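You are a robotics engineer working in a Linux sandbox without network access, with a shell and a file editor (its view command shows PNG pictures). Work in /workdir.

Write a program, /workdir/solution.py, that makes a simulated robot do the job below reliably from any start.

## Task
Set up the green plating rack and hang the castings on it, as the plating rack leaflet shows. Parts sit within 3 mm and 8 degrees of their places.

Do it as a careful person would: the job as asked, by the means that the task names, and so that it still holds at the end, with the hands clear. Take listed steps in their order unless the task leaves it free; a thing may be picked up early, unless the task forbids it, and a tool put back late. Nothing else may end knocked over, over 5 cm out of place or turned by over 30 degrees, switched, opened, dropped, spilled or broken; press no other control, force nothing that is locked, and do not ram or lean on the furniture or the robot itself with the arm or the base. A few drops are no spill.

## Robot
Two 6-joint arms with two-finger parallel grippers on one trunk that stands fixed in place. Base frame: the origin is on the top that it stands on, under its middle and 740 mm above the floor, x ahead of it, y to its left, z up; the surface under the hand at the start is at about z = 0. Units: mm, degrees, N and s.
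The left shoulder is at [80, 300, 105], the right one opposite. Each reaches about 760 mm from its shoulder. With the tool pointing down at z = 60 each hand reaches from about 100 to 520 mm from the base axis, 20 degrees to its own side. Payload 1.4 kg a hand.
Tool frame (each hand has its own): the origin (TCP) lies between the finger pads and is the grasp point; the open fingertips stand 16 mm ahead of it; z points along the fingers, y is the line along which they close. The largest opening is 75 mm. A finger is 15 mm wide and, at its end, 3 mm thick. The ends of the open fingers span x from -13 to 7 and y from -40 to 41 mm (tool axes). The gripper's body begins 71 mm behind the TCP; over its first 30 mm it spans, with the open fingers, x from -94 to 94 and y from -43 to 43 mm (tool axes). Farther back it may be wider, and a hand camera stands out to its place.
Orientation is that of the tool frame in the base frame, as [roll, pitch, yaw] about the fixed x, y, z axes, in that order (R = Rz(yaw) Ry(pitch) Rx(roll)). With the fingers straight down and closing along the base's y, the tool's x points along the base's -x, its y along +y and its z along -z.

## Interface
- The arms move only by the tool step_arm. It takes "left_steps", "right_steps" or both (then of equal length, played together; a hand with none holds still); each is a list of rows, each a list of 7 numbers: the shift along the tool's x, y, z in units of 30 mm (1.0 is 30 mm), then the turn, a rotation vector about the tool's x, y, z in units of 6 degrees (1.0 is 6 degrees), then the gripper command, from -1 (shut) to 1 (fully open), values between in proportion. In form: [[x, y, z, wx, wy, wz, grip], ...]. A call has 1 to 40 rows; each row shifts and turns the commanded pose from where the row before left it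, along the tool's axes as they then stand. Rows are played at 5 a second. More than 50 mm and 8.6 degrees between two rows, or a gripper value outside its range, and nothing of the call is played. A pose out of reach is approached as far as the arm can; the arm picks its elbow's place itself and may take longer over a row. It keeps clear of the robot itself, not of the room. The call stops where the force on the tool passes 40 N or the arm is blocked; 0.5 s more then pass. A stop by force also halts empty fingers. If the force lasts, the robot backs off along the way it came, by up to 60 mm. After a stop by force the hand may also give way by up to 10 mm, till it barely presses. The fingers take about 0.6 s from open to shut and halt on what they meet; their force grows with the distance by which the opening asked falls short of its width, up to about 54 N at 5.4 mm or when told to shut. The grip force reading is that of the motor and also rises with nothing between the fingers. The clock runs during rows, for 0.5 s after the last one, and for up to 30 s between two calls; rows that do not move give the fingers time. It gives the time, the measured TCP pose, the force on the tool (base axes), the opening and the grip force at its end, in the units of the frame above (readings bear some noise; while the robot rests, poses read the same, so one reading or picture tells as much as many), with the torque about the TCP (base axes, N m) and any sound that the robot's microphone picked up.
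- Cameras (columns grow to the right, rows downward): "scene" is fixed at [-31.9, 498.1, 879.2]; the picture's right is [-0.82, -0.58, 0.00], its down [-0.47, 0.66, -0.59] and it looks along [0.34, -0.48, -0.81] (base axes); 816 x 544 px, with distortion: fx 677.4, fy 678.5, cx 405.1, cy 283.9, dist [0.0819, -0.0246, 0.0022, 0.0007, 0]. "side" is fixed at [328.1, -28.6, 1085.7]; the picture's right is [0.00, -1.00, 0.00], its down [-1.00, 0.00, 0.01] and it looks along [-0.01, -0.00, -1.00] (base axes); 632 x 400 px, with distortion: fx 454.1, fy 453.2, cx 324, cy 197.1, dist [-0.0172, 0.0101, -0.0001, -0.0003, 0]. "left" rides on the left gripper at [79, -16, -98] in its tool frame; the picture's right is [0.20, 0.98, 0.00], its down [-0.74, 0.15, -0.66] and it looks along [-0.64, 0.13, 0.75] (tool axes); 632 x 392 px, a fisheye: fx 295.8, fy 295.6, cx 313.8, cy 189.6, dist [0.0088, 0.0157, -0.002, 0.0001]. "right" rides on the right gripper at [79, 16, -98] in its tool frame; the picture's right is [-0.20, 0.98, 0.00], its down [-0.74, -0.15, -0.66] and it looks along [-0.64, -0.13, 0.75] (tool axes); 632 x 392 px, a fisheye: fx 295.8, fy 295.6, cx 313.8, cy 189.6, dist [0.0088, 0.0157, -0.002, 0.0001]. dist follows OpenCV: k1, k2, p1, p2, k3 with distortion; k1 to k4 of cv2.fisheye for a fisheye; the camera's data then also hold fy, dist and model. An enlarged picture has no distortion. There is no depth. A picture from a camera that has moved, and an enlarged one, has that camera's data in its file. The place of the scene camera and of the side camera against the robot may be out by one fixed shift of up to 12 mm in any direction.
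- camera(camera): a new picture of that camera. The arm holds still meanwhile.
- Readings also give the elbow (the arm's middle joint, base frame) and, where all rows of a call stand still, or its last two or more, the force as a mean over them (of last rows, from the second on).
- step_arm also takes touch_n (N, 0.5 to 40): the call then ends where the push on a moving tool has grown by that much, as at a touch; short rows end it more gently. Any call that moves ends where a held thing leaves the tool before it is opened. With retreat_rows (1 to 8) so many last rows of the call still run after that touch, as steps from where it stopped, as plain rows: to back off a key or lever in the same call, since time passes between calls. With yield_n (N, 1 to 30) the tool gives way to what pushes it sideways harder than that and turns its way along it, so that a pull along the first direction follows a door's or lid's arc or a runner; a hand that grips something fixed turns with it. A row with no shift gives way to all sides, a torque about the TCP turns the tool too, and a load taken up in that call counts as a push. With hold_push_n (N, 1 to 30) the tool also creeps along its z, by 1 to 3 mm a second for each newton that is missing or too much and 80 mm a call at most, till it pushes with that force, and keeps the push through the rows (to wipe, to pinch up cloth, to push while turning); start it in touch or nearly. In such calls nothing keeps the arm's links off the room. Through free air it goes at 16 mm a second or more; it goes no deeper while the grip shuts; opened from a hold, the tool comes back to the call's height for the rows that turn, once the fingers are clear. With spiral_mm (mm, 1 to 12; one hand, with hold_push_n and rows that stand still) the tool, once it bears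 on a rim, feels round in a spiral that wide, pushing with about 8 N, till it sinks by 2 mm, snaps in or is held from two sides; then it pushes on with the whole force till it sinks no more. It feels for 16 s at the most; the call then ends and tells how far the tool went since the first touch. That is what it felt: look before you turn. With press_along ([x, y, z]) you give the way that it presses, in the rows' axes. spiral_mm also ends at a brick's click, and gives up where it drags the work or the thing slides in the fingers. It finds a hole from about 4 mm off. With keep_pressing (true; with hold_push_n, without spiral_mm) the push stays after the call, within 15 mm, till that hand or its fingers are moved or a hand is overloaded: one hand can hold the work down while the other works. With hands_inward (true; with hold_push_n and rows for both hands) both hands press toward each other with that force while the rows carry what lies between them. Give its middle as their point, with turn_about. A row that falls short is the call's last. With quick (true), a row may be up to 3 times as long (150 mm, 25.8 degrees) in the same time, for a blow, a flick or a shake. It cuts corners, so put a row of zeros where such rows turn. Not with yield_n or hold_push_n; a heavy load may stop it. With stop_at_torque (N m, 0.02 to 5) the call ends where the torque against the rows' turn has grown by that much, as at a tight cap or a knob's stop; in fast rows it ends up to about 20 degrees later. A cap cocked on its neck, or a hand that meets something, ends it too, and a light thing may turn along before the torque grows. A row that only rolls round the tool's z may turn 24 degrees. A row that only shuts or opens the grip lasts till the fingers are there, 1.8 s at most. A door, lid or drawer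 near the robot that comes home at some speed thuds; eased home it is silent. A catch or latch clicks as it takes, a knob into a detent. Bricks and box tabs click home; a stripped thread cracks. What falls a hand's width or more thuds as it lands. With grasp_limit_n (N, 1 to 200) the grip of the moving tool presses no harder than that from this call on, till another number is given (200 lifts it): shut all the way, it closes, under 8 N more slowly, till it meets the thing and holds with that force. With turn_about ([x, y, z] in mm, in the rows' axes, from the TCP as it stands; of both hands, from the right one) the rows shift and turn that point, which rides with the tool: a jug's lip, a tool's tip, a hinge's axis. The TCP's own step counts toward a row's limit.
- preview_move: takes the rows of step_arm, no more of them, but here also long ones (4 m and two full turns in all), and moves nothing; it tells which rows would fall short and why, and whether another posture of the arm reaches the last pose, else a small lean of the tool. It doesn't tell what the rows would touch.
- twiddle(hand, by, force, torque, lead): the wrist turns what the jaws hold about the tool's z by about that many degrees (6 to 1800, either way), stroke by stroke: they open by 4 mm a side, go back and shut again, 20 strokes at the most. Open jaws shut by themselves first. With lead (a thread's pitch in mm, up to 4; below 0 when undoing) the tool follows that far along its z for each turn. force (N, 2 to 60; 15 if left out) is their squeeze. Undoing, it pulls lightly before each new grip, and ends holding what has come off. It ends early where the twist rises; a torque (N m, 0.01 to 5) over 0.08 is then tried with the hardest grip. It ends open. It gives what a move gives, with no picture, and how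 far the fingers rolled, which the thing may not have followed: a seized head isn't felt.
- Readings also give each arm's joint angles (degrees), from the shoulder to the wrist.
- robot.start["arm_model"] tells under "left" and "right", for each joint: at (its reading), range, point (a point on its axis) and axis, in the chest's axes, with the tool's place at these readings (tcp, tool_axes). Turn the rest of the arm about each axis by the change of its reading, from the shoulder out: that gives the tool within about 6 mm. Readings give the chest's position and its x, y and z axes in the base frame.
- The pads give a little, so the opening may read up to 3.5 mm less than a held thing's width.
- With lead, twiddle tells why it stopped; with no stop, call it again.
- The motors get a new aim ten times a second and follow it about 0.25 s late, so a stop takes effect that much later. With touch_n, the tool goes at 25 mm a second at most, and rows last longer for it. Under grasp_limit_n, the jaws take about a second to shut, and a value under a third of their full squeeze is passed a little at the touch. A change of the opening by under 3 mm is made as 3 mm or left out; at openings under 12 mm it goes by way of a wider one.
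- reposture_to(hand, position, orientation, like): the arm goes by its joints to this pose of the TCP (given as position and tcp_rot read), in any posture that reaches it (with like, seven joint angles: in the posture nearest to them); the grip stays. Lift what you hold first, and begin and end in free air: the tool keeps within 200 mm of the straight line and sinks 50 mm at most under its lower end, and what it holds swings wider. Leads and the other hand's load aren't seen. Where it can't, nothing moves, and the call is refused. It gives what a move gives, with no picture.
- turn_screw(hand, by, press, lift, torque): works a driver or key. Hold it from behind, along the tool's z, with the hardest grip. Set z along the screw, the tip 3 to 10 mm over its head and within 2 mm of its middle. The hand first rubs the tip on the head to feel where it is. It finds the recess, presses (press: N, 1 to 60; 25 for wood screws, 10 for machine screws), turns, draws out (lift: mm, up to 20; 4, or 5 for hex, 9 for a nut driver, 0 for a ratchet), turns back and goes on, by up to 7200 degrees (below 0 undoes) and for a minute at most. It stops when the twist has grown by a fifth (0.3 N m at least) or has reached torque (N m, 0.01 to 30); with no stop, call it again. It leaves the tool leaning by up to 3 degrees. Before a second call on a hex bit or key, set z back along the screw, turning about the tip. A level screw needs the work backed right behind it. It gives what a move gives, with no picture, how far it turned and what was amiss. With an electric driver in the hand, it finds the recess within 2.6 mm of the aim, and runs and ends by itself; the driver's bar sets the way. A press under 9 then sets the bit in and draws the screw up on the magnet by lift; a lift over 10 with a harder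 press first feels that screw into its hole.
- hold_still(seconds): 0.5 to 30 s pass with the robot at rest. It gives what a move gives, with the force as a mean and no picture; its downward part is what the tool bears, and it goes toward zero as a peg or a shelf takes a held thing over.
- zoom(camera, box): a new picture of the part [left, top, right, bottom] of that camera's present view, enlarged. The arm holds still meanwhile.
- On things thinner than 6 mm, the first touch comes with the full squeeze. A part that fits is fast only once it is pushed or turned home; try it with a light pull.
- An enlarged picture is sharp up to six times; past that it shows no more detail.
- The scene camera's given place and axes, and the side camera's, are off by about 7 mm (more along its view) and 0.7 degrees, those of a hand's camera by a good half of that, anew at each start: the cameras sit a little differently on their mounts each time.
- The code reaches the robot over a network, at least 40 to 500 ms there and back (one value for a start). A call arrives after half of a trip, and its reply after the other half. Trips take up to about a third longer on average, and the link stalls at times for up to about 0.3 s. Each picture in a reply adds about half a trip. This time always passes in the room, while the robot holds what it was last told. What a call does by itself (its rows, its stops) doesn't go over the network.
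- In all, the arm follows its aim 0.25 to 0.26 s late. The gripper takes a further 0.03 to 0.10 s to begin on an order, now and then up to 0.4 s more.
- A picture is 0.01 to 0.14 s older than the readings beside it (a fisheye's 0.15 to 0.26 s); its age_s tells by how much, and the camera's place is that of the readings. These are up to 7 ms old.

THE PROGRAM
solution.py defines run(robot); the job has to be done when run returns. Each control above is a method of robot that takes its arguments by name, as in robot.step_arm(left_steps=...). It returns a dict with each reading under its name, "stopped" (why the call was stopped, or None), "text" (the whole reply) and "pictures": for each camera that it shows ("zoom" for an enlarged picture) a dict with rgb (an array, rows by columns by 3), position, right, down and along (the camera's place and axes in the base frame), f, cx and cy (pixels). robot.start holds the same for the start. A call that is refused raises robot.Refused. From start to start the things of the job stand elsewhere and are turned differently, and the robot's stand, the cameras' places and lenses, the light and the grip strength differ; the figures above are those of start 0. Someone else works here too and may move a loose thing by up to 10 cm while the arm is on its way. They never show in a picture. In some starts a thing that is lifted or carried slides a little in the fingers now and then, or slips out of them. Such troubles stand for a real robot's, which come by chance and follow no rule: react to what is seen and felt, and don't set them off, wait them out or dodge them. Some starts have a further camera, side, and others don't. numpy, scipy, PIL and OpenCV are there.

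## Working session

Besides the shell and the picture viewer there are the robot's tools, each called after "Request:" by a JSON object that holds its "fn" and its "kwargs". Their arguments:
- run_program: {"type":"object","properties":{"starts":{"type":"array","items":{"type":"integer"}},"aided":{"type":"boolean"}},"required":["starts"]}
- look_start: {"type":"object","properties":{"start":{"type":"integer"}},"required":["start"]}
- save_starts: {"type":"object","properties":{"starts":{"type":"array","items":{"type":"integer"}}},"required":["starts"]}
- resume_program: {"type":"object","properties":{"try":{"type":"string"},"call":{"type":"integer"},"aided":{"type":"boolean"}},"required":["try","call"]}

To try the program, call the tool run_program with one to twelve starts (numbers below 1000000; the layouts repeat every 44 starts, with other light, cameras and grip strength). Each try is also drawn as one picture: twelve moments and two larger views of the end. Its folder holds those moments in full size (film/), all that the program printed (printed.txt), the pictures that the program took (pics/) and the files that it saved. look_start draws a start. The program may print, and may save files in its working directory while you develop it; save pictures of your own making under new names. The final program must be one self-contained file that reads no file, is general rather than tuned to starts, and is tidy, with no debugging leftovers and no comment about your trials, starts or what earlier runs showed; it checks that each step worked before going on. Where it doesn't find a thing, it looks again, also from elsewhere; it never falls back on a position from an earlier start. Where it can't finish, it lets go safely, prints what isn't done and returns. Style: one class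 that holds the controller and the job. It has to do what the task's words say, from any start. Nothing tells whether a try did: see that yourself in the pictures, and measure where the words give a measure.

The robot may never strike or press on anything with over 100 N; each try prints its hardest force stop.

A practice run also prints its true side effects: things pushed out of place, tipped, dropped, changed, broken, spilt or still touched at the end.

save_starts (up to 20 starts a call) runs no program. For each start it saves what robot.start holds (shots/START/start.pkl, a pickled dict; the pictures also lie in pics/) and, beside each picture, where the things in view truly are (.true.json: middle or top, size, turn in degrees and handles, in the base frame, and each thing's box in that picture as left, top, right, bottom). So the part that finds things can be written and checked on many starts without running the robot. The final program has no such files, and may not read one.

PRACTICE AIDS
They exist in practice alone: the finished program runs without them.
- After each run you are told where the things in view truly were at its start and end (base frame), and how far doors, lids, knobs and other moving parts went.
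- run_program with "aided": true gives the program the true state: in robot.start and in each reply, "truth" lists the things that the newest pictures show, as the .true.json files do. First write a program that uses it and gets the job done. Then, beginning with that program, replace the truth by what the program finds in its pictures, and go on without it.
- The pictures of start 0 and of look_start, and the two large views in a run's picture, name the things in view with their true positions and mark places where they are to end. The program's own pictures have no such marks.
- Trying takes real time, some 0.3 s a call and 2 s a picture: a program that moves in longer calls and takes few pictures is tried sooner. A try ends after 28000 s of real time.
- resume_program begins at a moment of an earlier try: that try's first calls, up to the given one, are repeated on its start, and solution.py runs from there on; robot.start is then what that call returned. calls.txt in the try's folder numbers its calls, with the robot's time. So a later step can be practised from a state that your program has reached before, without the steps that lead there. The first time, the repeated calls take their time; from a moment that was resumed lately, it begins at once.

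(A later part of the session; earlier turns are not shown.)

```bash
cd /workdir && ls -d runs/040* && cat lg.sh && ./sm.sh 40.23 120 3500; echo; ./sm.sh 40.4 120 3500; echo; ./sm.sh 40.9 120 800; ./sm.sh 40.6 120 800
```

```text
runs/040_start23
runs/040_start4
runs/040_start6
runs/040_start9
#!/bin/bash
# compact log of a run
grep -vE "head pan, tilt: [^a-z]*\]$|text [a-z_]+ \['stops so far[^']*'\]$" /workdir/runs/$(printf %03d ${1%.*})_start$([[ $1 == *.* ]] && echo ${1#*.} || echo '*')/log.txt | sed -E "s/'stops so far[^']*', //; s/; the commanded pose is now the measured one//; s/ \(the readings are from after the stop\)//; s/hand out of reach, approached as far as the arm can//; s/\[ +/[/g; s/ +\]/]/g; s/ +/ /g; s/([ \[-])0\./\1./g; s/([0-9])\. /\1 /g; s/-?\. /0 /g; s/ [0-9]+s\/[0-9]+\]/]/; s/ v[0-9]+(left|right)//; s/sight_//; s/ sc / /; s/text step_arm/text/"
[120] -> right [404 -98 9.] via (([215., -40., 3.]), 180) 40.1; [134] TOUCH 3.0 [-4.4 -2.8 -.8 .8 -1.2 1.2]; [224] -> right [101 -433 12.] via (([170., -160., 12.]), 0) 12.8; [238] TOUCH -.7 [-.4 .3 .6 -.1 .2 -.2]; [263] -> right [431 -581 11.] via (([260., -160., 12.]), 150) 16.1; [279] TOUCH .2 [.3 .2 -.1 .1 -.2 -.]; [432] -> right [319 -444 23.] via (([260., -120., 18.]), 0) 20.1; [446] TOUCH .7 [.1 .3 -.7 -.1 0 .1]; [460] text ["right : row 15 (row 15:  the robot's body; short by 3.0 mm and 1.0)"]; [466] TOUCH .5 [-1 .1 .3 0 -.4 .1]; [489] text ["right : row 23 (row 23:  the robot's body; short by 11.0 mm and 1.0)"]; [496] TOUCH 1.5 [-.7 .1 -1.4 0 0 .]; [510] -> right [261 -81 18.] via (([260., -40., 18.]), 30) 38.5; [523] TOUCH 2.4 [-2.7 0 -.6 .4 -.7 -.1]; [535] text ["right : row 39 (row 39:  the robot's body; short by 4.0 mm and 1.0)"]; [541] TOUCH 2.6 [-1.8 .8 -2 -.5 0 .1]; [568] text ["right : row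 13 (row 13:  the robot's body; short by 3.0 mm and 1.0)"]; [572] text ['heard: thud', 'stopped in row 15 (right hand): the held thing left the tool']; [650] -> right [359 -444 23.] via (([260., -120., 18.]), 90) 43.7; [665] TOUCH 1.8 [-1.1 .3 -1.4 0 0 -.3]; [684] the large has shifted in the right hand ; [691] TOUCH 2.2 [1.2 -1 -1.8 0 .2 .1]; [863] text ["right : row 9 (row 9:  the robot's body; short by 3.0 mm and 1.0)"];  if D.bad>MAXBAD or sum(len(a.bumps) for a in s.arms)>4: raise KeyError('enough'); KeyError: 'enough'; 


[124] -> left [286 311 9.] via (([305., 320., 9.]), 120) 11.1; [138] TOUCH -1.0 [.6 .6 1.3 -.1 .4 -.3]; [245] -> right [232 -251 12.] via (([260., -320., 12.]), 120) 8.6; [257] TOUCH .4 [-.3 -.4 -.5 0 .1 -.1]; [338] BLOCKED [-.1 1 3.4 0 -.5 .] T[1.9 1.5 9.4 -1]; [507] a large has left its seat ; [561] -> right [270 63 23.] via (([170., -40., 18.]), 30) 31.2; [565] the large is not where it was ; [617] -> right [271 64 23.] via (([170., -40., 18.]), 60) 39.5; [623] something is in the way to the large ; [624] !! RACK MOVED [330.0, 105.0, 108.0] -91.0 0; [740] -> right [272 66 22.] via (([170., -40., 18.]), 60) 42.9; [746] something is in the way to the large ; [876] no large can be taken ; [889] -> right [271 65 22.] via (([170., -40., 18.]), 60) 41.9; [896] something is in the way to the large ; [1013] -> left [271 65 23.] via (([170., -40., 18.]), 30) 43.7; [1017] the large is not where it was ; [1021] shift_casting large; [1084] turn_hook hook; [1097] -> left [77 162 6.] via (([215., 280., 6.]), 120) 20.1; [1112] TOUCH .1 [.5 0 0 .1 .1 -.3]; [1145] turn_hook hook; [1164] not done: a large is missing from the rack ; 


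[173] -> right [93 -59 12.] via (([170., -40., 12.]), 90) 4.6; [186] TOUCH -.9 [-1 .8 .7 -.1 0 .]; [214] -> right [94 -19 12.] via (([170., ., 12.]), 120) 4.5; [228] TOUCH -1.6 [0 .7 1.7 -.2 0 -.1]; [256] -> right [149 -232 12.] via (([170., -200., 12.]), 60) 9.4; [270] TOUCH -1.8 [.5 -.3 2.2 0 .2 .1]; [415] shift_casting medium; [540] shift_casting large; [557] shift_casting large; [606] turn_hook hook; [622] -> left [265 198 6.] via (([170., 160., 6.]), 150) 9.7; [635] TOUCH 2.8 [-.1 -.4 -2.8 0 0 -.]; [672] turn_hook hook; 

[143] text ['stopped in row 8 (left hand): the held thing left the tool']; [182] text ['stopped in row 8 (left hand): the held thing left the tool']; [572] -> left [257 -19 6.] via (([215., -80., 6.]), -90) 9.7; [588] TOUCH 3.1 [1.4 1 -3 .3 1.2 .]; [623] BLOCKED [-.2 -.6 5.1 -.3 -.6 -.3]; [638] turn_hook hook; [651] -> left [217 217 6.] via (([260., 240., 6.]), 150) 21.5; [664] TOUCH 1.6 [-.9 .2 -1.6 .2 0 .3]; [698] turn_hook hook; 
```

```bash
cd /workdir && ./w.sh 40.4 440 560 150 | grep -vE "settle|travel|CORRECT|\] is |  fit#[0-9]+ (identify|find_tray|find_rack|check_rack|gauged|find_parts|tray)" | grep -vE "identify|find_tray|gauged" | head -90
```

```text
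[441] fit#339 rack green .98 n57 [.26 .19 -.1 .04 -.02 -.04]
[442] fit#340 rack green .86 n184 [-.32 .98 2.18 .24 -.23 .15]
[442] fit#341 held large hoop .73 n172 [.17 -.12 .2 .01 -.01 .]
[442] fit#342 refit large hoop .95 n20 [.01 .03 -.03 0 0 .]
[442] seen True [.2 2.5 3.9] TRUE [.7 2.7 3.4 -1 9.]
[444] before [-.2 -.5 -.8 0 .1 -.1] TRUE [-.3 3.7 1.4 -1 9.]
[445] grip 46.0 45.6 TRUE [.7 .7 .4 -1 23.]
[446] inspect right large hoop
[447] fit#343 rack green 1.00 n93 [.42 .4 -.24 .05 .01 .01]
[448] fit#344 rack green .91 n258 [0 .76 2.4 .17 -.24 .13]
[448] fit#345 at_rack large hoop .89 n200 [.57 -3.47 -1.38 0 -.01 -.01]
[448] fit#346 refit large hoop .79 n87 [1.64 -.08 -.58 0 -.08 .01]
[448] plan large hoop
[448] -> right [368 -116 23.] grasp [-7 0 9 0 141 .] via False 5.8
[448] pick right large hoop 
[451] fit#347 part large hoop .85 n155 [368.1 -116.4 21.9 7.8]
[453] fit#348 part large hoop .74 n153 [368.9 -116.5 22.2 7.8]
[455] grip 0 34.6 
[456] seat_part right large hoop
[459] fit#349 rack green .93 n224 [.12 1.21 2.01 .22 -.26 .04]
[459] fit#350 held large hoop .73 n159 [.35 -.07 -.7 -.01 0 -.01]
[462] fit#351 rack green .89 n520 [3.88 2.54 -.3 .43 -.25 -.15]
[463] fit#352 rack green .90 n216 [-.61 -.1 .06 .03 .02 -.01]
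[463] fit#353 held large hoop .75 n163 [-.04 -.15 .04 0 0 -.01]
[463] fit#354 refit large hoop .00 n0 [0 0 0 0 0 .]
[463] seen True [-3 2.2 12.] TRUE [-3.1 2.7 12.4 -1 .]
[466] fit#355 rack green .91 n517 [2.19 2.3 -.77 .38 -.12 .01]
[467] fit#356 rack green .88 n204 [-.58 .08 .13 -.08 -.01 .1]
[467] fit#357 held large hoop .82 n150 [-.61 .16 .26 -.01 0 -.01]
[467] fit#358 refit large hoop .00 n0 [0 0 0 0 0 .]
[467] seen True [-.2 -.3 4.] TRUE [-1.1 .7 4.4 -1 .]
[469] before [0 -.2 .3 .6 .9 -.5] TRUE [-1.1 .7 1.4 -1 1.]
[470] grip 46.0 45.6 TRUE [-.1 .7 .4 -1 2.]
[471] inspect right large hoop
[472] fit#359 rack green .93 n520 [1.53 2.1 -.87 .35 -.07 .01]
[473] fit#360 rack green .96 n225 [-.15 .07 .11 -.1 .01 .11]
[473] fit#361 at_rack large hoop .85 n195 [.13 -.14 -1.43 0 -.02 .]
[473] fit#362 refit large hoop .00 n0 [0 0 0 0 0 .]
[473] plan large hoop
[473] -> left [249 -133 23.] grasp [-7 0 9 0 141 .] via False 9.2
[473] pick left large hoop 
[477] fit#363 part large hoop .49 n171 [252 -134.8 25.5 7.8]
[477] fit#364 part large hoop .54 n171 [254 -135 24.1 10.8]
[479] fit#365 part large hoop .58 n176 [251.1 -134.2 25.2 7.8]
[481] grip 0 34.7 
[482] seat_part left large hoop
[485] fit#366 rack green .83 n186 [.2 -2.03 2.01 -.44 -.3 .03]
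[485] fit#367 held large hoop .71 n156 [-3.31 .02 1.02 .01 .02 .01]
[488] fit#368 rack green .00 n60 [0 0 0 0 0 .]
[488] fit#369 rack green .79 n48 [-6.41 -.55 -3.7 -.34 .33 .45]
[489] fit#370 rack green .77 n184 [.94 -.45 1.88 -.33 -.26 .31]
[489] fit#371 held large hoop .81 n152 [-.28 -.03 .19 0 0 .01]
[489] fit#372 refit large hoop .45 n31 [.09 -.16 -.27 .01 .01 -.02]
[489] seen True [-2.7 .3 9.7] TRUE [-2.2 .7 9.4 1 3.]
[491] fit#373 rack green .74 n43 [-5.7 0 -3.61 -.33 .33 .28]
[492] fit#374 rack green .76 n170 [.99 -.13 1.29 -.24 -.16 .09]
[492] fit#375 held large hoop .87 n149 [-.67 .21 .49 0 -.01 .01]
[492] fit#376 refit large hoop .52 n31 [-2.28 -.16 .69 0 0 -.]
[492] seen True [-2.7 .9 5.1] TRUE [-.2 1.7 3.4 1 3.]
[499] before [-1 .1 .6 -.2 .6 -.2] TRUE [.8 .7 .4 1 3.]
[500] grip 46.0 45.8 TRUE [1.8 .7 .4 2 .]
[501] inspect left large hoop
[502] fit#377 rack green .67 n93 [-4.07 -.36 -3.34 -.32 .34 .21]
[503] fit#378 rack green .86 n185 [1.45 -.97 1.48 -.23 -.2 .02]
[503] fit#379 at_rack large hoop .81 n193 [3.02 -.66 -1.05 0 -.02 .01]
[503] fit#380 refit large hoop .73 n64 [3.7 -.03 -1.75 .01 -.02 .06]
[503] review
[507] PRINT a large hoop has left its seat 
[507] REVIEW large hoop [.1 -.4 .1] 2 yaw 0 s0.70 TRUE [1 -.3 -.6 1 23.]
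[507] REVIEW large hoop [.9 .2 -.] 2 yaw -0 s1.23 TRUE [.8 -.3 -.6 -2 23.]
[507] REVIEW large hoop [-.1 -.1 -.] 2 yaw -1 s0.60 TRUE [-.1 -.3 -.6 -1 3.]
[507] survey
[509] fit#413 check_rack frame v202scene .96 n418 [1.06 .41 -.04 -.01 .01 -.1]
[509] fit#414 check_rack frame v203side .93 n412 [.36 1.27 -.06 .01 .02 -.26]
```

```bash
cd /workdir && python3 - <<'E'
from v import *
D=load('40.4')
N=[n for n,f in enumerate(D['fits']) if f['who']=='review' and f['kind']=='large hoop']
print([(n,D['fits'][n]['v'],round(D['fits'][n]['score'],2),D['fits'][n]['count'],D['fits'][n]['pose'][:3,3].round().tolist()) for n in N[::2]])
ims=[fitim(D,n,400) for n in [379,380]+N[:8]]
ims+=[over(getview(D,D['fits'][N[k]]['v']),[],400) for k in (0,1)]
show(ims)
E
./lg.sh 40.4 | grep -E "REVIEW large|\] is \[2[567].* [678][0-9].* 4[0-9]|part large" | tail -32 | cut -c1-130
```

```text
[(405, 200, np.float64(0.7), 335, [256.0, 186.0, 49.0]), (407, 200, np.float64(1.23), 207, [255.0, 31.0, 49.0]), (409, 200, np.float64(0.6), 340, [255.0, 135.0, 49.0]), (411, 200, np.float64(0.48), 193, [257.0, 83.0, 48.0]), (895, 527, np.float64(0.72), 338, [257.0, 187.0, 49.0]), (897, 527, np.float64(1.25), 184, [255.0, 32.0, 49.0]), (899, 527, np.float64(0.58), 349, [255.0, 136.0, 49.0]), (901, 527, np.float64(0.38), 269, [254.0, 84.0, 49.0]), (1101, 652, np.float64(0.67), 339, [256.0, 187.0, 49.0]), (1103, 652, np.float64(1.22), 186, [250.0, 33.0, 49.0]), (1105, 652, np.float64(0.59), 337, [255.0, 136.0, 49.0]), (1107, 652, np.float64(0.38), 266, [254.0, 84.0, 49.0]), (1140, 658, np.float64(0.69), 337, [257.0, 187.0, 49.0]), (1142, 658, np.float64(1.21), 202, [255.0, 32.0, 49.0]), (1144, 658, np.float64(0.57), 344, [256.0, 135.0, 49.0]), (1146, 658, np.float64(0.33), 262, [254.0, 84.0, 49.0]), (1253, 708,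 np.float64(0.69), 340, [261.0, 188.0, 49.0]), (1255, 708, np.float64(1.21), 198, [258.0, 32.0, 49.0]), (1257, 708, np.float64(0.58), 342, [260.0, 136.0, 49.0])]
[479] fit#365 part large hoop .58 n176 [251.1 -134.2 25.2 7.8]
[507] REVIEW large hoop [.1 -.4 .1] 2 yaw 0 s0.70 TRUE [1 -.3 -.6 1 23.]
[507] REVIEW large hoop [.9 .2 -.] 2 yaw -0 s1.23 TRUE [.8 -.3 -.6 -2 23.]
[507] REVIEW large hoop [-.1 -.1 -.] 2 yaw -1 s0.60 TRUE [-.1 -.3 -.6 -1 3.]
[565] fit#486 part large hoop .13 n150 [275.6 52.9 26.3 -1.7]
[565] fit#487 part large hoop .67 n163 [268.3 83.8 45.9 -7.7]
[565] is [257.0, 81.0, 49.0, -89.0, 0]
[620] fit#555 part large hoop .67 n39 [271 54.9 20.5 -1.2]
[620] is [257.0, 81.0, 49.0, -89.0, 0]
[622] fit#556 part large hoop .61 n36 [269.7 56.9 20.8 -1.2]
[622] is [257.0, 81.0, 49.0, -89.0, 0]
[743] fit#706 part large hoop .74 n38 [269 56.7 20.3 1.2]
[743] is [258.0, 81.0, 49.0, -89.0, 3]
[745] fit#707 part large hoop .53 n32 [268.3 58.4 20.5 1.2]
[745] fit#708 part large hoop .87 n30 [268.1 58.2 20.5 3.]
[745] is [257.0, 81.0, 49.0, -89.0, 0]
[876] REVIEW large hoop [0 -.5 -.] 2 yaw -0 s0.72 TRUE [0 -.3 -.6 1 23.]
[876] REVIEW large hoop [.7 0 -.] 4 yaw 4 s1.25 TRUE [-.2 -.3 .4 3 17.]
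[876] REVIEW large hoop [-.3 -.1 -.] 2 yaw -1 s0.58 TRUE [-.1 -.3 -.6 -1 3.]
[893] fit#923 part large hoop .31 n61 [269.8 55.2 20.1 23.2]
[893] fit#924 part large hoop .83 n58 [264.9 48 29 11.1]
[895] fit#925 part large hoop .13 n38 [266.3 47.6 29.1 11.1]
[895] fit#926 part large hoop .62 n21 [267.3 44.8 24.7 8.6]
[1017] fit#1075 part large hoop .14 n118 [274.8 63.2 25.4 21.9]
[1017] fit#1076 part large hoop .53 n115 [268.7 71.4 43.4 19.7]
[1017] is [257.0, 79.0, 49.0, -63.0, 59]
[1021] REVIEW large hoop [-.2 -.6 .1] 2 yaw -0 s0.67 TRUE [0 -.3 -.6 1 23.]
[1021] REVIEW large hoop [-3.7 .6 -.] 21 yaw -21 s1.22 TRUE [-4.3 .6 .4 -23 38.]
[1021] REVIEW large hoop [-.4 -.4 .] 2 yaw -1 s0.59 TRUE [-1.1 -.3 -.6 -1 3.]
[1040] REVIEW large hoop [-.2 -.7 .1] 2 yaw -0 s0.69 TRUE [0 -.3 -.6 1 23.]
[1040] REVIEW large hoop [.1 -.2 -.] 2 yaw 0 s1.21 TRUE [-.2 -.3 .4 -6 63.]
[1040] REVIEW large hoop [-.4 -.3 -.] 2 yaw -1 s0.57 TRUE [-1.1 -.3 -.6 -1 3.]
```

View /workdir/m.png

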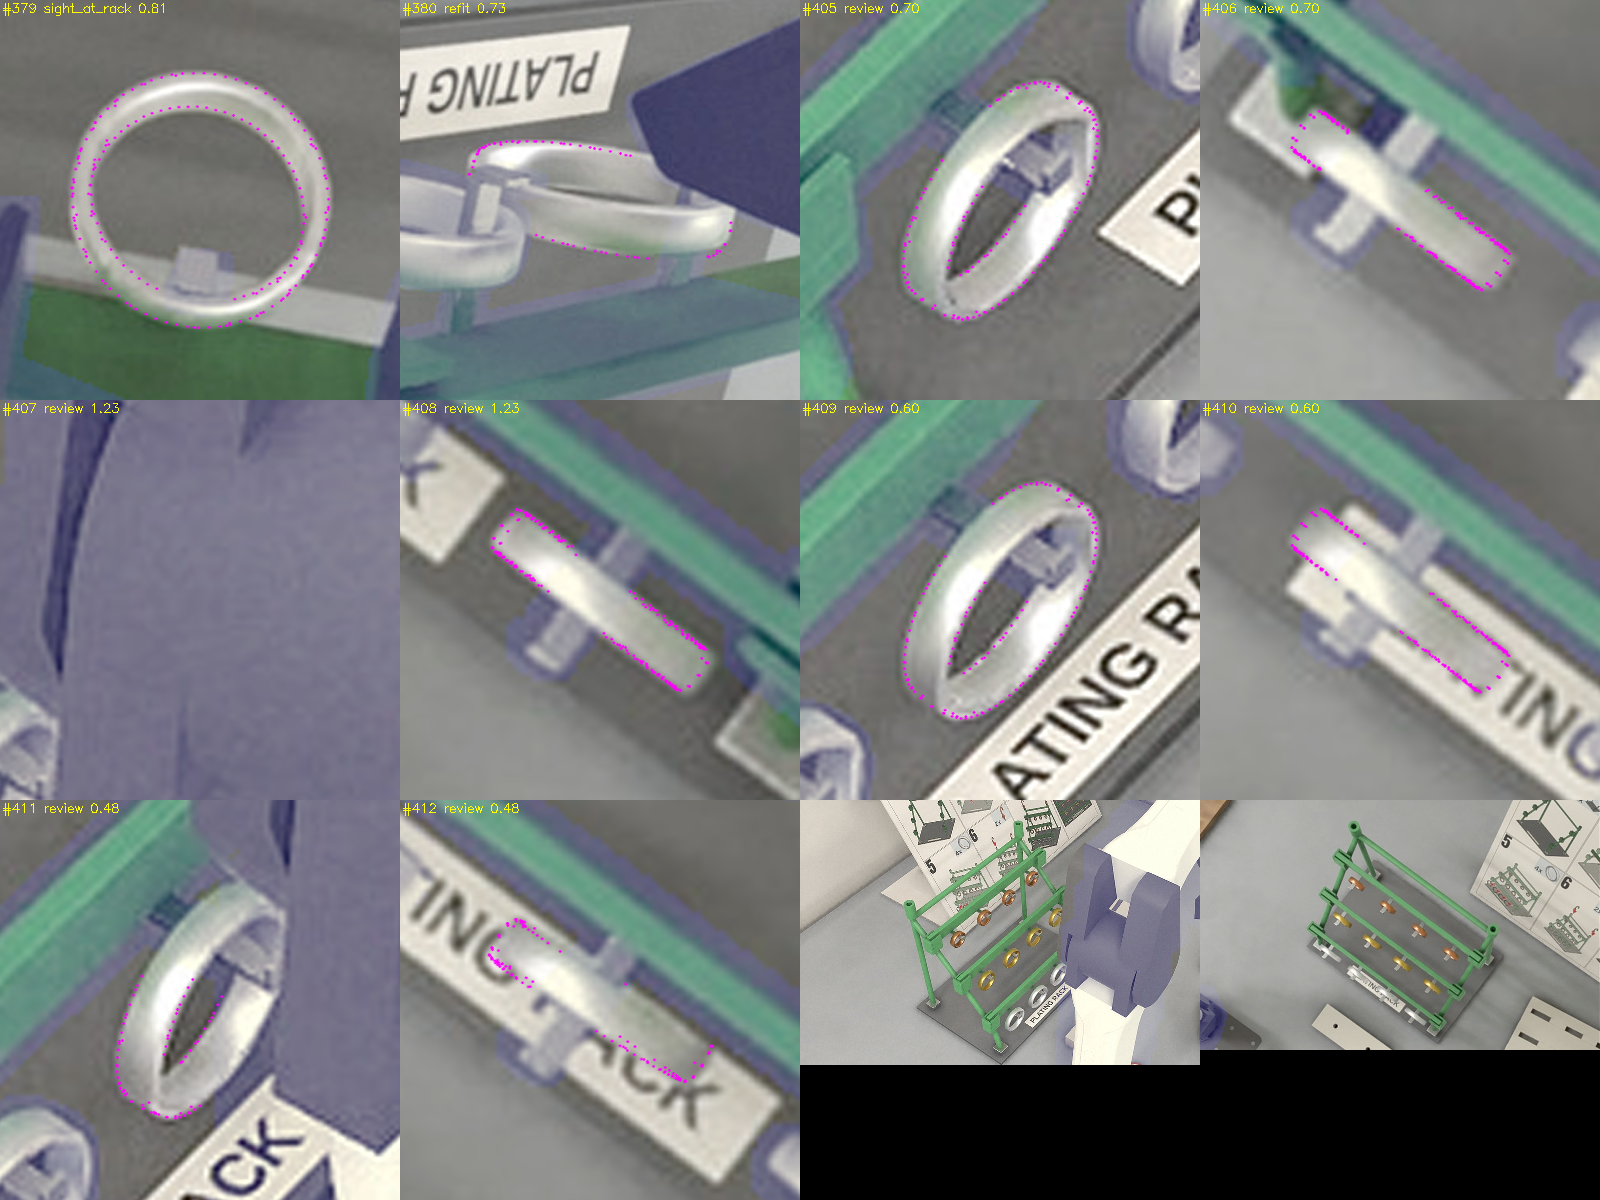

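```bash
cd /workdir && sed -n '/^class Setback/,$p' src/p3.py
```

```text
class Setback(Exception):
    """A step did not work out; the job looks again and goes on."""


class PlatingRackJob:
    def __init__(self, robot):
        self.robot = robot
        self.lenses = dict(robot.start['pictures'])
        self.fixed = {name: self.given_pose(lens) for name, lens in self.lenses.items() if name in ('scene', 'side')}
        size = len(ARM_GUESS)
        self.arms = [self.new_arm('left', 1, slice(0, size)), self.new_arm('right', -1, slice(size, 2 * size))]
        self.read(robot.start)
        self.errors = np.r_[ARM_GUESS, ARM_GUESS, 0, 0, 0]  # those of both arms, then the rack's x, y and heading
        self.errors_cov = np.diag(np.square(np.r_[ARM_SIGMAS, ARM_SIGMAS, 15, 15, 2]))
        self.seats = seats()
        self.rack = Bag(kind='frame', pose=np.eye(4), seat=None)
        self.things = []
        self.tries = []
        self.empty_places = []
        self.set_aside = []
        self.busy = None
        self.in_doubt = True
        self.searched_all = False
        self.overviews = []
        self.backdrops = {}
        self.clutter_depth = np.full((MAP_HIGH - MAP_LOW) // MAP_CELL, -200., np.float32)
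        self.clutter_tall = np.zeros(self.clutter_depth.shape, bool)
        self.open_table = np.zeros(self.clutter_depth.shape, bool)
        self.walls = ConvexHull(HOME_GROUND).equations
        self.arm_room = 30.
        self.daring = 0.  # how much of its margins a hand may use up to get at a part in a narrow place

    @staticmethod
    def given_pose(lens):
        pose = frame(*lens['position'])
        pose[:3, :3] = Rotation.from_matrix(np.array([lens['right'], lens['down'], lens['along']]).T).as_matrix()
        return pose

    def new_arm(self, name, side, part):
        start = self.robot.start
        tool = frame(*start[name + '_position'])
        tool[:3, :3] = Rotation.from_euler('xyz', start[name + '_tcp_rot'], degrees=True).as_matrix()
        q = angles_for(side, tool)
        return Bag(name=name, side=side, part=part, q=q, aim=q.copy(), play=np.zeros(6), grip=75., opening=75.,
                   mount=inv(tool) @ self.given_pose(self.lenses[name]), mount_cov=spread([2.2, 2.2, 4.5, .2, .2, .3]),
                   trim=np.eye(4), lag=LAG_GUESS, lag_cov=np.diag(np.square(LAG_SIGMAS)), told=None,
                   held=None, hold=None, first_hold=None, width=0., in_step=False, way_out=[], body_room=12., bumps=[])

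    # ------------------------------------------------------------ moving an arm

    def read(self, reply):
        for arm in self.arms:
            arm.told = [float(angle) for angle in reply[arm.name + '_joint angles']]
            q = (np.delete(arm.told, 2) - [0, 0, 0, 0, 90, 0]) * [-arm.side, 1, 1, 1, -arm.side, -arm.side]
            frames = chain(arm.side, q)
            rows = jacobian(frames, frames[-1, :3, 3])[:3]
            q += rows.T @ np.linalg.solve(rows @ rows.T + np.eye(3), reply[arm.name + '_position'] - frames[-1, :3, 3])
            arm.play = np.clip(arm.play + np.where(abs(q - arm.q) > .08, q - arm.q, 0) / .18, -1, 1)
            arm.q, arm.opening = q, reply[arm.name + '_gripper_width']

    def tool_pose(self, arm, q=None, errors=None):
        """Where the tool truly is, now or at the joint readings q."""
        q, play = (arm.q, arm.play) if q is None else (q, 0)
        own = (self.errors if errors is None else errors)[arm.part]
        true = q + own[:6] + own[6:12] * gravity(chain(arm.side, q)) + own[12:18] * play
        return frame(*own[24:]) @ chain(arm.side, true)[-1] @ frame(*own[18:24]) @ arm.trim

    def solve(self, arm, pose):
        """The joint readings at which the tool truly has this pose."""
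        q = ideal = angles_for(arm.side, pose)
        for _ in range(3):
            if leeway(q) > -10:
                q = q + ideal - angles_for(arm.side, self.tool_pose(arm, q))
        return q

    @staticmethod
    def lag_terms(arm, q, way):
        """What each joint's lag depends on, and the covariance of what that leaves open."""
        frames = chain(arm.side, q)
        load, drift = gravity(frames), np.linalg.pinv(jacobian(frames, frames[-1, :3, 3]))[:, :3]
        burden = WEIGHT[arm.held.kind] * jacobian(frames, (frames[-1] @ arm.hold)[:3, 3])[2] if arm.held else np.zeros(6)
        return (np.hstack([np.diag(way), np.diag(way * abs(load)), np.diag(load), np.diag(burden), drift]),
                .5 ** 2 * drift @ drift.T + np.diag(np.square([.04, .08, .08, .14, .13, .14])))

    def lag(self, arm, q, way):
        """How far each joint comes to rest behind its command."""
        return self.lag_terms(arm, q, way)[0] @ arm.lag

    def learn_lag(self, arm, way):
        arm.lag_cov[-3:, -3:] += .15 ** 2 * np.eye(3)
        terms, noise = self.lag_terms(arm, arm.q, way)
        moved = way != 0
        terms, surprise = terms[moved], (arm.aim - arm.q - terms @ arm.lag)[moved]
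        weight = inv(terms @ arm.lag_cov @ terms.T + noise[moved][:, moved])
        gain = arm.lag_cov @ terms.T @ weight
        arm.lag = arm.lag + gain @ surprise / max(1, np.sqrt(surprise @ weight @ surprise / 15))
        arm.lag_cov -= gain @ terms @ arm.lag_cov

    def play_rows(self, arm, aims, **options):
        poses = [chain(arm.side, q)[-1] for q in [arm.aim] + aims]
        rows = [[*map(float, twist(inv(a) @ b) / [30, 30, 30, 6, 6, 6]), arm.grip / 37.5 - 1]
                for a, b in zip(poses, poses[1:])]
        for first in range(0, len(rows), 40):
            reply = self.robot.step_arm(**{arm.name + '_steps': rows[first:first + 40]}, **options)
            self.read(reply)
            arm.aim = aims[first:first + 40][-1]
            halted = reply['stopped'] or 'short' in reply['text']
            if halted and 'left the tool' not in reply['text'] or 'leant' in reply['text']:
                arm.bumps.append(arm.q)
            if halted:
                arm.in_step, self.busy = False, None
                if 'other arm' in reply['text']:
                    self.arm_room = min(self.arm_room + 8, 54)
                if "robot's body" in reply['text']:
                    arm.body_room = min(arm.body_room + 6, 30)
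                raise Setback(f"the {arm.name} arm stopped: {reply['stopped'] or 'a row fell short'}")

    def drive(self, arm, path, pace=30., free=True):
        """Moves smoothly through these joint readings, by up to `pace` mm a row, aiming ahead by the joints' lag."""
        self.get_in_step(arm)
        aims, lengths, q, play, slack = [arm.aim], [0.], arm.q, arm.play, self.errors[arm.part][12:18]
        for target in path:
            change = target - q - slack * play
            way = np.sign(change) * (abs(change) > .6 * LEAST_STEP)
            before, q, play = q, np.where(way, target - slack * way, q), np.where(way, way, play)
            taut = before + self.lag(arm, before, .7 * way)
            aims.append(np.where(way * (aims[-1] - taut) > 0, aims[-1], taut))
            aim, least = q + self.lag(arm, q, way), aims[-1] + np.clip(q - before, -.4, .4) * .7
            aims.append(np.clip(np.where(way * (least - aim) > 0, least, aim), LOWEST, HIGHEST))
        for a, b in zip(aims, aims[1:]):
            poses = [chain(arm.side, q)[-1] for q in np.linspace(a, b, 7)]
            steps = np.array([twist(inv(c) @ d) for c, d in zip(poses, poses[1:])]) * [1, 1, 1, 5, 5, 5]
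            lengths.append(lengths[-1] + 6 * norm(steps.reshape(-1, 3), axis=1).max() + 1e-6)
        times = np.linspace(0, 1, 4 + int(1.5 * lengths[-1] / pace))[1:]
        along = lengths[-1] * np.r_[times ** 2 * (3 - 2 * times), 1]
        self.play_rows(arm, list(np.array([np.interp(along, lengths, column) for column in np.transpose(aims)]).T))
        self.learn_lag(arm, free * way * (way * (arm.q - before) > .25))

    def glide(self, arm, poses, pace=8., free=True):
        """Moves the tool through these poses in straight lines."""
        here, path = self.tool_pose(arm), []
        for pose in poses:
            change = twist(inv(here) @ pose)
            shares = np.linspace(0, 1, 2 + int(max(norm(change[:3]) / 30, norm(change[3:]) / 6)))[1:]
            path += [self.solve(arm, here @ frame(*share * change)) for share in shares]
            here = pose
        if leeway(np.array(path)).min() < -1:
            raise Setback(f'out of reach of the {arm.name} arm')
        self.drive(arm, path, pace, free)

    def settle(self, arm, target, about, tolerance, free=True):
        """Nudges the fewest joints until the tool is at `target`, within a tolerance that holds in the frame `about`."""
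        rider, tolerance, misses = inv(target) @ about, np.array(tolerance, float), [np.inf] * 3
        for _ in range(6 if free else 3):
            here = self.tool_pose(arm) @ rider
            miss = twist(inv(here) @ about) / tolerance
            misses.append(norm(miss))
            if abs(miss).max() < 1 or misses[-1] > .9 * misses[-4 if free else -3]:
                return
            rows = np.kron(np.eye(2), here[:3, :3].T) @ jacobian(chain(arm.side, arm.q), here[:3, 3]) / tolerance[:, None]
            choices, noise = [(miss @ miss, np.zeros(6))], self.lag_terms(arm, arm.q, np.zeros(6))[1]
            for used in list(itertools.product((False, True), repeat=6))[1:]:
                step = np.linalg.lstsq(rows * used, miss, rcond=None)[0] * used
                step = np.sign(step) * np.maximum(abs(step), LEAST_STEP)
                choices.append((np.sum((miss - rows @ step) ** 2) + .6 * np.sum(rows * used @ noise * rows * used), step))
            step = min(choices, key=lambda choice: choice[0])[1]
            if not step.any():
                return
            self.drive(arm, [arm.q + self.errors[arm.part][12:18] * arm.play + step], 5., free)

    def set_grip(self, arm, opening):
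        self.get_in_step(arm)
        arm.grip = float(np.clip(opening, 0, 75))
        self.play_rows(arm, [arm.aim] * 3)

    def get_in_step(self, arm, afresh=False):
        """Gives the arm a command that is known exactly, since rows only count from the last one and drift."""
        if arm.in_step and not afresh:
            return
        aim, doubt = np.clip(arm.q, LOWEST + .5, HIGHEST - .5), 0.
        pose = chain(arm.side, aim)[-1]
        turned = Rotation.from_matrix(pose[:3, :3]).as_euler('xyz', degrees=True)
        try:
            self.read(self.robot.reposture_to(hand=arm.name, position=pose[:3, 3].tolist(),
                                              orientation=turned.tolist(), like=arm.told))
        except self.robot.Refused:
            if arm.in_step:
                return
            doubt = 6.
        arm.aim, arm.in_step, arm.lag = aim, True, np.r_[arm.lag[:-3], 0, 0, 0]
        arm.lag_cov[-3:], arm.lag_cov[:, -3:] = 0, 0
        arm.lag_cov[-3:, -3:] = doubt ** 2 * np.eye(3)

    # ------------------------------------------------------------ keeping clear

    def body_balls(self, arm, q, tool, opening, first_link=10):
        hand = hand_balls(arm.side, round(opening))
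        return np.vstack([np.c_[apply(tool, hand[:, :3]), hand[:, 3]], link_balls(chain(arm.side, q))[first_link:]])

    def other(self, arm):
        return self.arms[arm.side > 0]

    def robot_balls(self, arms):
        """Balls that cover the mast and, with the room that the robot keeps around them, these arms as they stand."""
        balls = np.vstack([np.zeros((0, 4))] + [self.body_balls(arm, arm.q, self.tool_pose(arm), 75, 0) for arm in arms])
        balls[balls[:, 3] < 1, 3] = 20
        return np.vstack([MAST, balls[balls[:, 3] > 6] + [0, 0, 0, self.arm_room]])

    def body_gap(self, arm, q):
        """The distance from the open hand to its upper arm, to the feet of arms and mast, and to former stops."""
        frames = chain(arm.side, q)
        hand, own = self.body_balls(arm, q, frames[-1], 75, -5), np.vstack([link_balls(frames)[:10], MAST[:4], FEET])
        return min([(cdist(hand[:, :3], own[:, :3]) - hand[:, 3:] - own[:, 3]).min()]
                   + [norm((q - bump) * REACH) / 2 - 10 for bump in arm.bumps])

    def clutter_gap(self, balls, cautious):
        """The distance to things that are not the job's.  They are taken to slope, or to be sheer if `cautious`."""
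        depth, tall = self.clutter_depth[map_cells(balls)], self.clutter_tall[map_cells(balls)]
        above = np.where(tall, balls[:, 2] - 330 if cautious else (balls[:, 2] - 12 - 1.45 * depth) / 1.76, np.inf)
        return (np.maximum(-depth, np.minimum(above, balls[:, 2] - 22)) - balls[:, 3]).min()

    def gaps(self, balls, others, ignored=(), enough=10., cautious=False):
        """The distances from these balls to the table, the walls, the clutter, the balls `others` and each thing."""
        sides = (-balls[:, :2] @ self.walls[:, :2].T - self.walls[:, 2]).min(1, initial=1e3) - .6 * balls[:, 3]
        low, high = (balls[:, :3] - balls[:, 3:]).min(0), (balls[:, :3] + balls[:, 3:]).max(0)
        others = others[box_distance(others[:, :3] - (low + high) / 2, (high - low) / 2) < others[:, 3] + enough]
        gaps = [(balls[:, 2] - balls[:, 3]).min(), (sides - balls[:, 3]).min(),
                *(self.clutter_gap(balls, sheer) for sheer in range(1 + cautious)),
                (cdist(balls[:, :3], others[:, :3]) - balls[:, 3:] - others[:, 3]).min(initial=enough)]
        for thing in self.things:
            shape = SHAPES[thing.kind]
            middle, size = apply(thing.pose, shape.middle), abs(thing.pose[:3, :3]) @ shape.half + 25
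            near = (middle + size > low).all() and (middle - size < high).all() and all(thing is not x for x in ignored)
            gaps.append(gap_to(shape, thing.pose, balls, enough) if near else enough)
        return np.minimum(enough, gaps)

    def gap(self, *arguments, **options):
        return self.gaps(*arguments, **options).min()

    def gaps_at(self, arm, q, others, cautious):
        """The same for an arm and its load at the joint readings q, and its hand's distance to the robot's body."""
        tool = self.tool_pose(arm, q)
        balls = self.body_balls(arm, q, tool, max(arm.grip, arm.opening))
        if arm.held:
            load = SHAPES[arm.held.kind].balls
            balls = np.vstack([balls, np.c_[apply(tool @ arm.hold, load[:, :3]), load[:, 3]]])
        return np.r_[self.gaps(balls, others, [arm.held], 16., cautious), min(16., self.body_gap(arm, q) + 10 - arm.body_room)]

    def route(self, arm, goal, margin, cautious=False):
        """Joint readings that lead to the goal clear of everything, or None."""
        others = self.robot_balls([self.other(arm)])
        ends = [arm.q, goal]
        end_gaps = [self.gaps_at(arm, q, others, cautious) for q in ends]
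        rng = np.random.default_rng(len(self.tries))
        nodes = ends + [q + [0, -lift, fold, 0, 0, 0] for q in ends for lift in (7, 15, 28) for fold in (-10, 0, 18)]
        nodes += [q + [swing, -lift, 0, 0, 0, 0] for q in ends for swing, lift in itertools.product((-6, 6), (3, 20))]
        nodes += [np.r_[q[0], PARKED[1:4] + [0, -raised, 0], q[4:] * roll] for q in ends for raised in (0, 25) for roll in (0, 1)]
        nodes += [arm.q + (goal - arm.q) * share + rng.normal([0, -15, -5, 0, 0, 0], [12, 14, 18, 15, 12, 15])
                  for share in np.linspace(0, 1, 40)]
        nodes += [self.solve(arm, frame(-back, 0, up) @ self.tool_pose(arm, q) @ frame(z=-out))
                  for q in ends for back, up, out in ((0, 45, 0), (0, 100, 0), (0, 0, 50), (0, 0, 110), (70, 30, 0))]

        def has_room(q):
            needed = np.min([gaps - 2 + norm((q - end) * REACH) / 8 for gaps, end in zip(end_gaps, ends)], 0)
            needed = np.minimum(needed, margin if cautious else np.minimum(2 + needed / 4, margin))
            return (self.gaps_at(arm, q, others, cautious) >= needed).all()

        spare = min(3, leeway(np.array(ends)).min() - .1)
        nodes = np.array(ends + [q for q in nodes[2:] if leeway(q) > spare and q[1] > PARKED[1] - 8 and has_room(q)])
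        lengths = cdist(nodes * REACH, nodes * REACH) + 25
        cleared = set()

        def is_clear(a, b):
            if all(map(has_room, rng.permutation(np.linspace(nodes[a], nodes[b], 2 + int(lengths[a, b] / 18))[1:-1]))):
                cleared.add((a, b))
            else:
                lengths[a, b] = lengths[b, a] = np.inf
            return (a, b) in cleared

        for _ in range(250):
            following, path = dijkstra(lengths, indices=1, return_predecessors=True)[1], [0]
            if following[0] < 0:
                break
            while path[-1] != 1:
                path.append(following[path[-1]])
            if all(leg in cleared or is_clear(*leg) for leg in zip(path, path[1:])):
                return list(nodes[path[1:]])
        return None

    def travel(self, arm, goal, grip=None, insist=True):
        """Goes to these joint readings by a clear way; if it insists, the other arm has to swing out of that."""
        if leeway(goal) < 0:
            raise Setback(f'out of reach of the {arm.name} arm')
        arm.grip = arm.grip if grip is None else float(grip)
        path = self.route(arm, goal, 13, True) or self.route(arm, goal, 9)
        if not path and insist:
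            self.attempt(self.park, self.other(arm), -50 * arm.side, None, False)
            path = self.route(arm, goal, 9) or self.route(arm, goal, 1)
        if not path:
            raise Setback(f'no clear way for the {arm.name} arm')
        self.drive(arm, path, 24. if arm.held else 36.)

    @staticmethod
    def idle_swing(arm, rack):
        toward = rack[:2, 3] - np.multiply(JOINTS[0][0][:2], [1, arm.side])
        return np.degrees(np.arctan2(toward[1], toward[0])) + 42 * arm.side

    def stand_by(self, arm, postures, others=None, insist=True):
        """Brings an arm to the first of these postures for which there is room."""
        others = self.robot_balls([self.other(arm)]) if others is None else others
        goal = max(postures, key=lambda q: self.gaps_at(arm, q, others, True).min())
        if abs(goal - arm.q).max() > 4:
            self.travel(arm, goal, insist=insist)

    def park(self, arm, swing=None, others=None, insist=True):
        """Folds an arm up, facing as near to `swing` as there is room; by default away from the rack."""
        swing = self.idle_swing(arm, self.rack.pose) if swing is None else swing
        self.stand_by(arm, [PARKED + [swing + turn, 0, -raised, 0, 0, 0] for turn in sorted(range(-60, 61, 15), key=abs)
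                            for raised in (0, 25)], others, insist)

    def uncover(self, place):
        """Parks the arms where they hide from the fixed cameras the fewest seats of a rack at that place."""
        rays = np.vstack([np.linspace(camera[:3, 3], apply(place, seat.pose[:3, 3]), 40)
                          for camera in self.fixed.values() for seat in self.seats])
        postures = [PARKED + [swing, 30 * lean, -40 * lean, 0, 0, 0] for swing in range(-105, 106, 15) for lean in (0, 1)]

        def cost(arm, q):
            balls = self.body_balls(arm, q, self.tool_pose(arm, q), 0, 0)
            hidden = (cdist(rays, balls[:, :3]) < balls[:, 3] + 20).reshape(len(rays) // 40, -1).any(1)
            return hidden.sum() + abs(q[0] - self.idle_swing(arm, place)) / 40 + q[1] / 15

        for arm in self.arms:
            self.attempt(self.stand_by, arm, sorted(postures, key=functools.partial(cost, arm)))

    def room_for(self, arm, tool):
        """The balls that the other arm has to keep clear of when this one goes to that pose."""
        return np.vstack([self.robot_balls([arm]), self.body_balls(arm, self.solve(arm, tool), tool, 75) + [0, 0, 0, self.arm_room + 18]])

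    def make_way(self, arm, tool):
        """Parks the other arm unless it is idle and well clear of where this one is going."""
        idle, others = self.other(arm), self.room_for(arm, tool)
        if self.busy is not arm or self.gaps_at(idle, idle.q, others, False).min() < 15:
            self.park(idle, others=others)
        self.busy = arm
```

```bash
cd /workdir && sed -n '/def masked(/,/def find_rack/p;/def sight_rack/,/def sight_fingers/p;/def gauged_view/,/def identify/p;/def silver_blobs/,/def clutter_at/p;/def overview/,$p' src/p4.py
```

```text
    def masked(self, view, *shown, margin=2):
        """What the robot and the known things, other than the tray and those `shown`, cover in a view."""
        mask = np.zeros_like(view.hidden)
        for thing in self.things:
            if thing.kind != 'tray' and all(thing is not x for x in shown):
                paint(view, SHAPES[thing.kind].hulls, thing.pose, mask)
        return grown(mask, margin) | view.hidden

    def masked_for(self, view, part):
        """What hides a part in a view, or would be taken for it."""
        mask, colour = np.zeros_like(view.hidden), SHAPES[part.kind].colour
        for thing in self.things:
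            if thing is not part:
                shape = SHAPES[thing.kind]
                alike = colour == shape.colour or {colour, shape.colour} == {'copper', 'gold'}
                paint(view, shape.hulls, thing.pose, mask, None if alike else part.pose[:3, 3])
        return grown(mask, 2) | view.hidden

    def carry_along(self):
        """Brings up to date the poses of the rack, of what is on it and of what the hands hold."""
        self.rack.pose = frame(*self.errors[-3:-1], rz=self.errors[-1])
        for thing in self.things:
            if thing.seat:
                thing.pose = self.rack.pose @ thing.on_rack
        for arm in self.arms:
            if arm.held:
                arm.held.pose = self.tool_pose(arm) @ arm.hold

    # ------------------------------------------------------------ the rack as a gauge

    def doubt_rack(self, shift, turn):
        self.errors_cov[-3:, -3:] += np.diag(np.square([shift, shift, turn]))

    def move_rack_to(self, pose):
        self.errors[-3:] = *pose[:2, 3], heading(pose)
        self.doubt_rack(8, 2)
        self.carry_along()

    def find_rack(self):
    def sight_rack(self, arm, near=None):
        """Measures the rack with a hand's camera, which corrects both the rack's pose and the arm's errors."""
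        arm.trim = np.eye(4)
        self.carry_along()
        points, lens = apply(self.rack.pose, SHAPES['frame'].balls[:, :3]), self.lenses[arm.name]
        if near is None:
            at, inside = self.raw_pixels(arm.name, points)
            column = np.clip(at[inside, 0].mean() - lens['cx'], -70, 70) if inside.any() else 0
            view = self.take_view(arm.name, np.array([lens['cx'] + column, lens['cy']]), np.full(2, np.inf))
        else:
            view = self.look_at(arm.name, np.vstack([points[norm(points - near, axis=1) < 135], near + 25 * CORNERS]), 8)
        shape = self.gauge_shape()

        def seen(errors):
            return inv(self.tool_pose(arm, errors=errors) @ arm.mount) @ frame(*errors[-3:-1], rz=errors[-1])

        before = self.errors.copy(), self.errors_cov.copy()
        for doubt, noise in (((.2, .05), .4), ((1, .3), 1.2), ((6, 2), 1.2), (None, 1.2)):
            if doubt:
                self.doubt_rack(*doubt)
            else:
                self.move_rack_to(best_fit(view, shape, rack_guesses(view), [6, 6, 2, .5, .5, 4],
                                           view.hidden).pose)
            rows = self.error_rows(seen)
            cov = rows @ self.errors_cov @ rows.T + spread([noise] * 3 + [noise / 3] * 3, inv(seen(self.errors)))
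            found = fit(view, shape, self.rack.pose, cov, self.masked(view, self.rack, *self.seated('bar')),
                        (20, 15, 11, 8, 6, 4, 3, 3))
            change = twist(inv(self.rack.pose) @ found.pose)
            if found.score > .55 and found.count > 40 and change @ inv(cov) @ change < 30:
                gain = self.errors_cov @ rows.T @ inv(cov)
                self.errors += gain @ change
                self.errors_cov -= gain @ (cov - found.cov) @ gain.T
                self.carry_along()
                view.pose = self.rack.pose @ inv(found.pose) @ view.pose
                arm.trim = inv(self.tool_pose(arm)) @ view.pose @ inv(arm.mount)
                self.carry_along()
                return view
        self.errors, self.errors_cov = before
        self.carry_along()
        raise Setback(f'the {arm.name} hand does not see the rack where it was')

    def sight_fingers(self, arm):
    def gauged_view(self, name):
        """A fixed camera's view of the rack, with the camera's pose measured against it; None if that fails."""
        view = self.look_at(name, apply(self.rack.pose, SHAPES['frame'].balls[:, :3]), 30)
        cov = spread([8, 8, 10, .6, .6, .6], inv(self.rack.pose) @ view.pose)
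        found = fit(view, self.gauge_shape(), self.rack.pose, cov, self.masked(view, self.rack, *self.seated('bar')))
        view.pose = self.rack.pose @ inv(found.pose) @ view.pose
        view.marks = np.float32(project(view, apply(self.rack.pose, CORNERS[1::2] * PLATE)))
        return view if found.score > .5 and found.count > 200 else None

    # ------------------------------------------------------------ finding the loose parts

    def loose(self, kind):
        return [thing for thing in self.things if thing.kind == kind and not thing.seat]

    def seated(self, kind):
        return [thing for thing in self.things if thing.kind == kind and thing.seat]

    def missing(self, kind):
        return sum(seat.kind == kind for seat in self.seats) - sum(thing.kind == kind for thing in self.things)

    def is_wanted(self, kind, pose):
        """Whether a part seen there would be a new one, at a place that the hands have not found empty twice."""
        return (self.missing(kind) > 0 and all(norm((thing.pose - pose)[:3, 3]) > 15 for thing in self.loose(kind))
                and sum(norm(place - pose[:3, 3]) < 10 for place in self.empty_places) < 2)

    def note(self, kind, pose):
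        self.things.append(Bag(kind=kind, pose=pose, seat=None, on_rack=None))

    def forget(self, thing):
        self.things = [other for other in self.things if other is not thing]
        self.in_doubt = True
        if thing.seat:
            thing.seat.thing = None

    def top_under(self, point):
        """The height of the tray, of the rack's plate or of the table at a point."""
        tops = [(tray.pose, [80, 76], 12.) for tray in self.loose('tray')] + [(self.rack.pose, PLATE[:2], PLATE[2])]
        return next((top for pose, half, top in tops if (abs(apply(inv(pose), point)[:2]) < half).all()), 0.)

    def identify(self, view, kind, blob):
    def silver_blobs(self, wide):
        """Where silver hoops were set down, and small patches that are lighter and no warmer than what is around."""
        size = 2 * int(8 * wide.f / norm((wide.pose - self.rack.pose)[:3, 3])) + 1
        light = ndimage.white_tophat(tint(wide, 'silver'), size) > .13
        cool = tint(wide, 'copper') < cv2.blur(tint(wide, 'copper'), (4 * size, 4 * size)) + .005
        patches = ndimage.binary_closing(light & cool & (self.masked(wide) == 0), np.ones((size * 2 // 3,) * 2))
        return ([Bag(middle=pose[:3, 3], heading=0., length=36., width=36.) for kind, pose in self.set_aside
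                 if kind == 'large hoop' and sample(wide.hidden, project(wide, pose[None, None, :3, 3]), 1) == 0]
                + [blob for blob in blobs(wide, patches, 10) if 22 < blob.length < 70 and norm(blob.middle) < 600])

    def warm_blobs(self, wide):
        found = [blob for blob in blobs(wide, (tint(wide, 'copper') > .22) & (self.masked(wide) == 0), 10)
                 if 14 < blob.length < 110]
        for blob in found:
            red, green, blue = blob.rgb
            blob.hue = (green - blue) / (red - blue)
            blob.gold = blob.hue > .56
        return [blob for blob in found if blob.hue > .18]

    def find_parts(self, wide):
        """Adds the parts that a wide view shows and that are not known yet."""
        if self.missing('medium hoop') or self.missing('large hoop'):
            self.find_tray(wide)
        self.map_clutter()
        green = (tint(wide, 'green') > .14) & (self.masked(wide, margin=3) == 0)
        leads = [(blob, ['bar']) for blob in blobs(wide, green, 9) if 110 < blob.length < 300 and blob.width < 60]
        leads += [(blob, ['medium hoop'] if blob.gold else ['ring', 'hook']) for blob in self.warm_blobs(wide)]
        if self.searched_all or any(tried.kind == 'large hoop' for tried in self.tries):
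            leads += [(blob, ['large hoop']) for blob in self.silver_blobs(wide)]
        for blob, kinds in sorted(leads, key=lambda lead: self.clutter_at(lead[0].middle)):
            if not any(self.missing(kind) for kind in kinds) or self.clutter_at(blob.middle) > 22:
                continue
            ends = apply(frame(*blob.middle, rz=blob.heading), CORNERS * [blob.length / 2, blob.width / 2, 0])
            view = self.look_at(wide.name, ends, 35)
            kind, found = max(((kind, self.identify(view, kind, blob)) for kind in kinds), key=lambda x: x[1].score)
            share = found.count / outline_length(view, SHAPES[kind], found.pose)
            if share > .35 and found.score > max(.62, 1.1 - .6 * share) and self.is_wanted(kind, found.pose) \
                    and stands_out(view, SHAPES[kind], found.pose, self.masked(view)):
                self.note(kind, found.pose)

    def clutter_at(self, point):
    def overview(self, name):
        """A fixed camera's whole view, which is kept for the map."""
        wide = self.wide_views(name)[0]
        wide.bare, wide.taken, wide.plain = table_and_clutter(wide)
        wide.known = wide.hidden.copy()
        self.overviews = self.overviews[-5:] + [wide]
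        return wide

    def survey(self):
        """Looks afresh, from one stance of the arms after another, until every loose part is known."""
        self.things = [thing for thing in self.things if thing.seat or thing.kind not in PARTS]
        self.overviews, self.in_doubt = [], False
        hands = [arm.name for arm in self.arms]
        stances = [(None, self.fixed), ((-45, 45), [*self.fixed, *hands]), ((0, 0), [*hands, *self.fixed]),
                   ((-75, 75), hands), ((40, -40), [*hands, *self.fixed]), ((75, 0), self.fixed)]
        for swings, names in stances:
            if swings:
                for arm, swing in zip(self.arms, swings):
                    self.attempt(self.park, arm, swing)
            else:
                self.uncover(self.rack.pose)
            wides = {name: [self.overview(name)] for name in names if name in self.fixed}
            if not swings:
                self.check_rack()
            for name in names:
                for wide in wides.get(name) or self.wide_views(name):
                    self.find_parts(wide)
                    if not any(self.missing(kind) for kind in PARTS):
                        self.map_clutter()
                        return
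        self.empty_places, self.searched_all = [], True

    def raise_arm(self, arm):
        self.get_in_step(arm)
        self.sight_fingers(arm)
        self.drive(arm, [arm.q + [0, -22, 0, 0, 0, 0], PARKED - [0, 0, 15, 0, 0, 0], PARKED])

    def get_ready(self):
        """Finds the rack, and calibrates the arms and the cameras on it."""
        for name in self.fixed:
            self.overview(name)
        self.map_walls()
        self.find_rack()
        self.things = [self.rack]
        for arm in self.arms:
            self.calibrate_arm(arm)
        self.map_clutter()
        self.uncover(self.rack.pose)
        for name in self.fixed:
            if view := self.gauged_view(name):
                self.fixed[name] = view.pose
```

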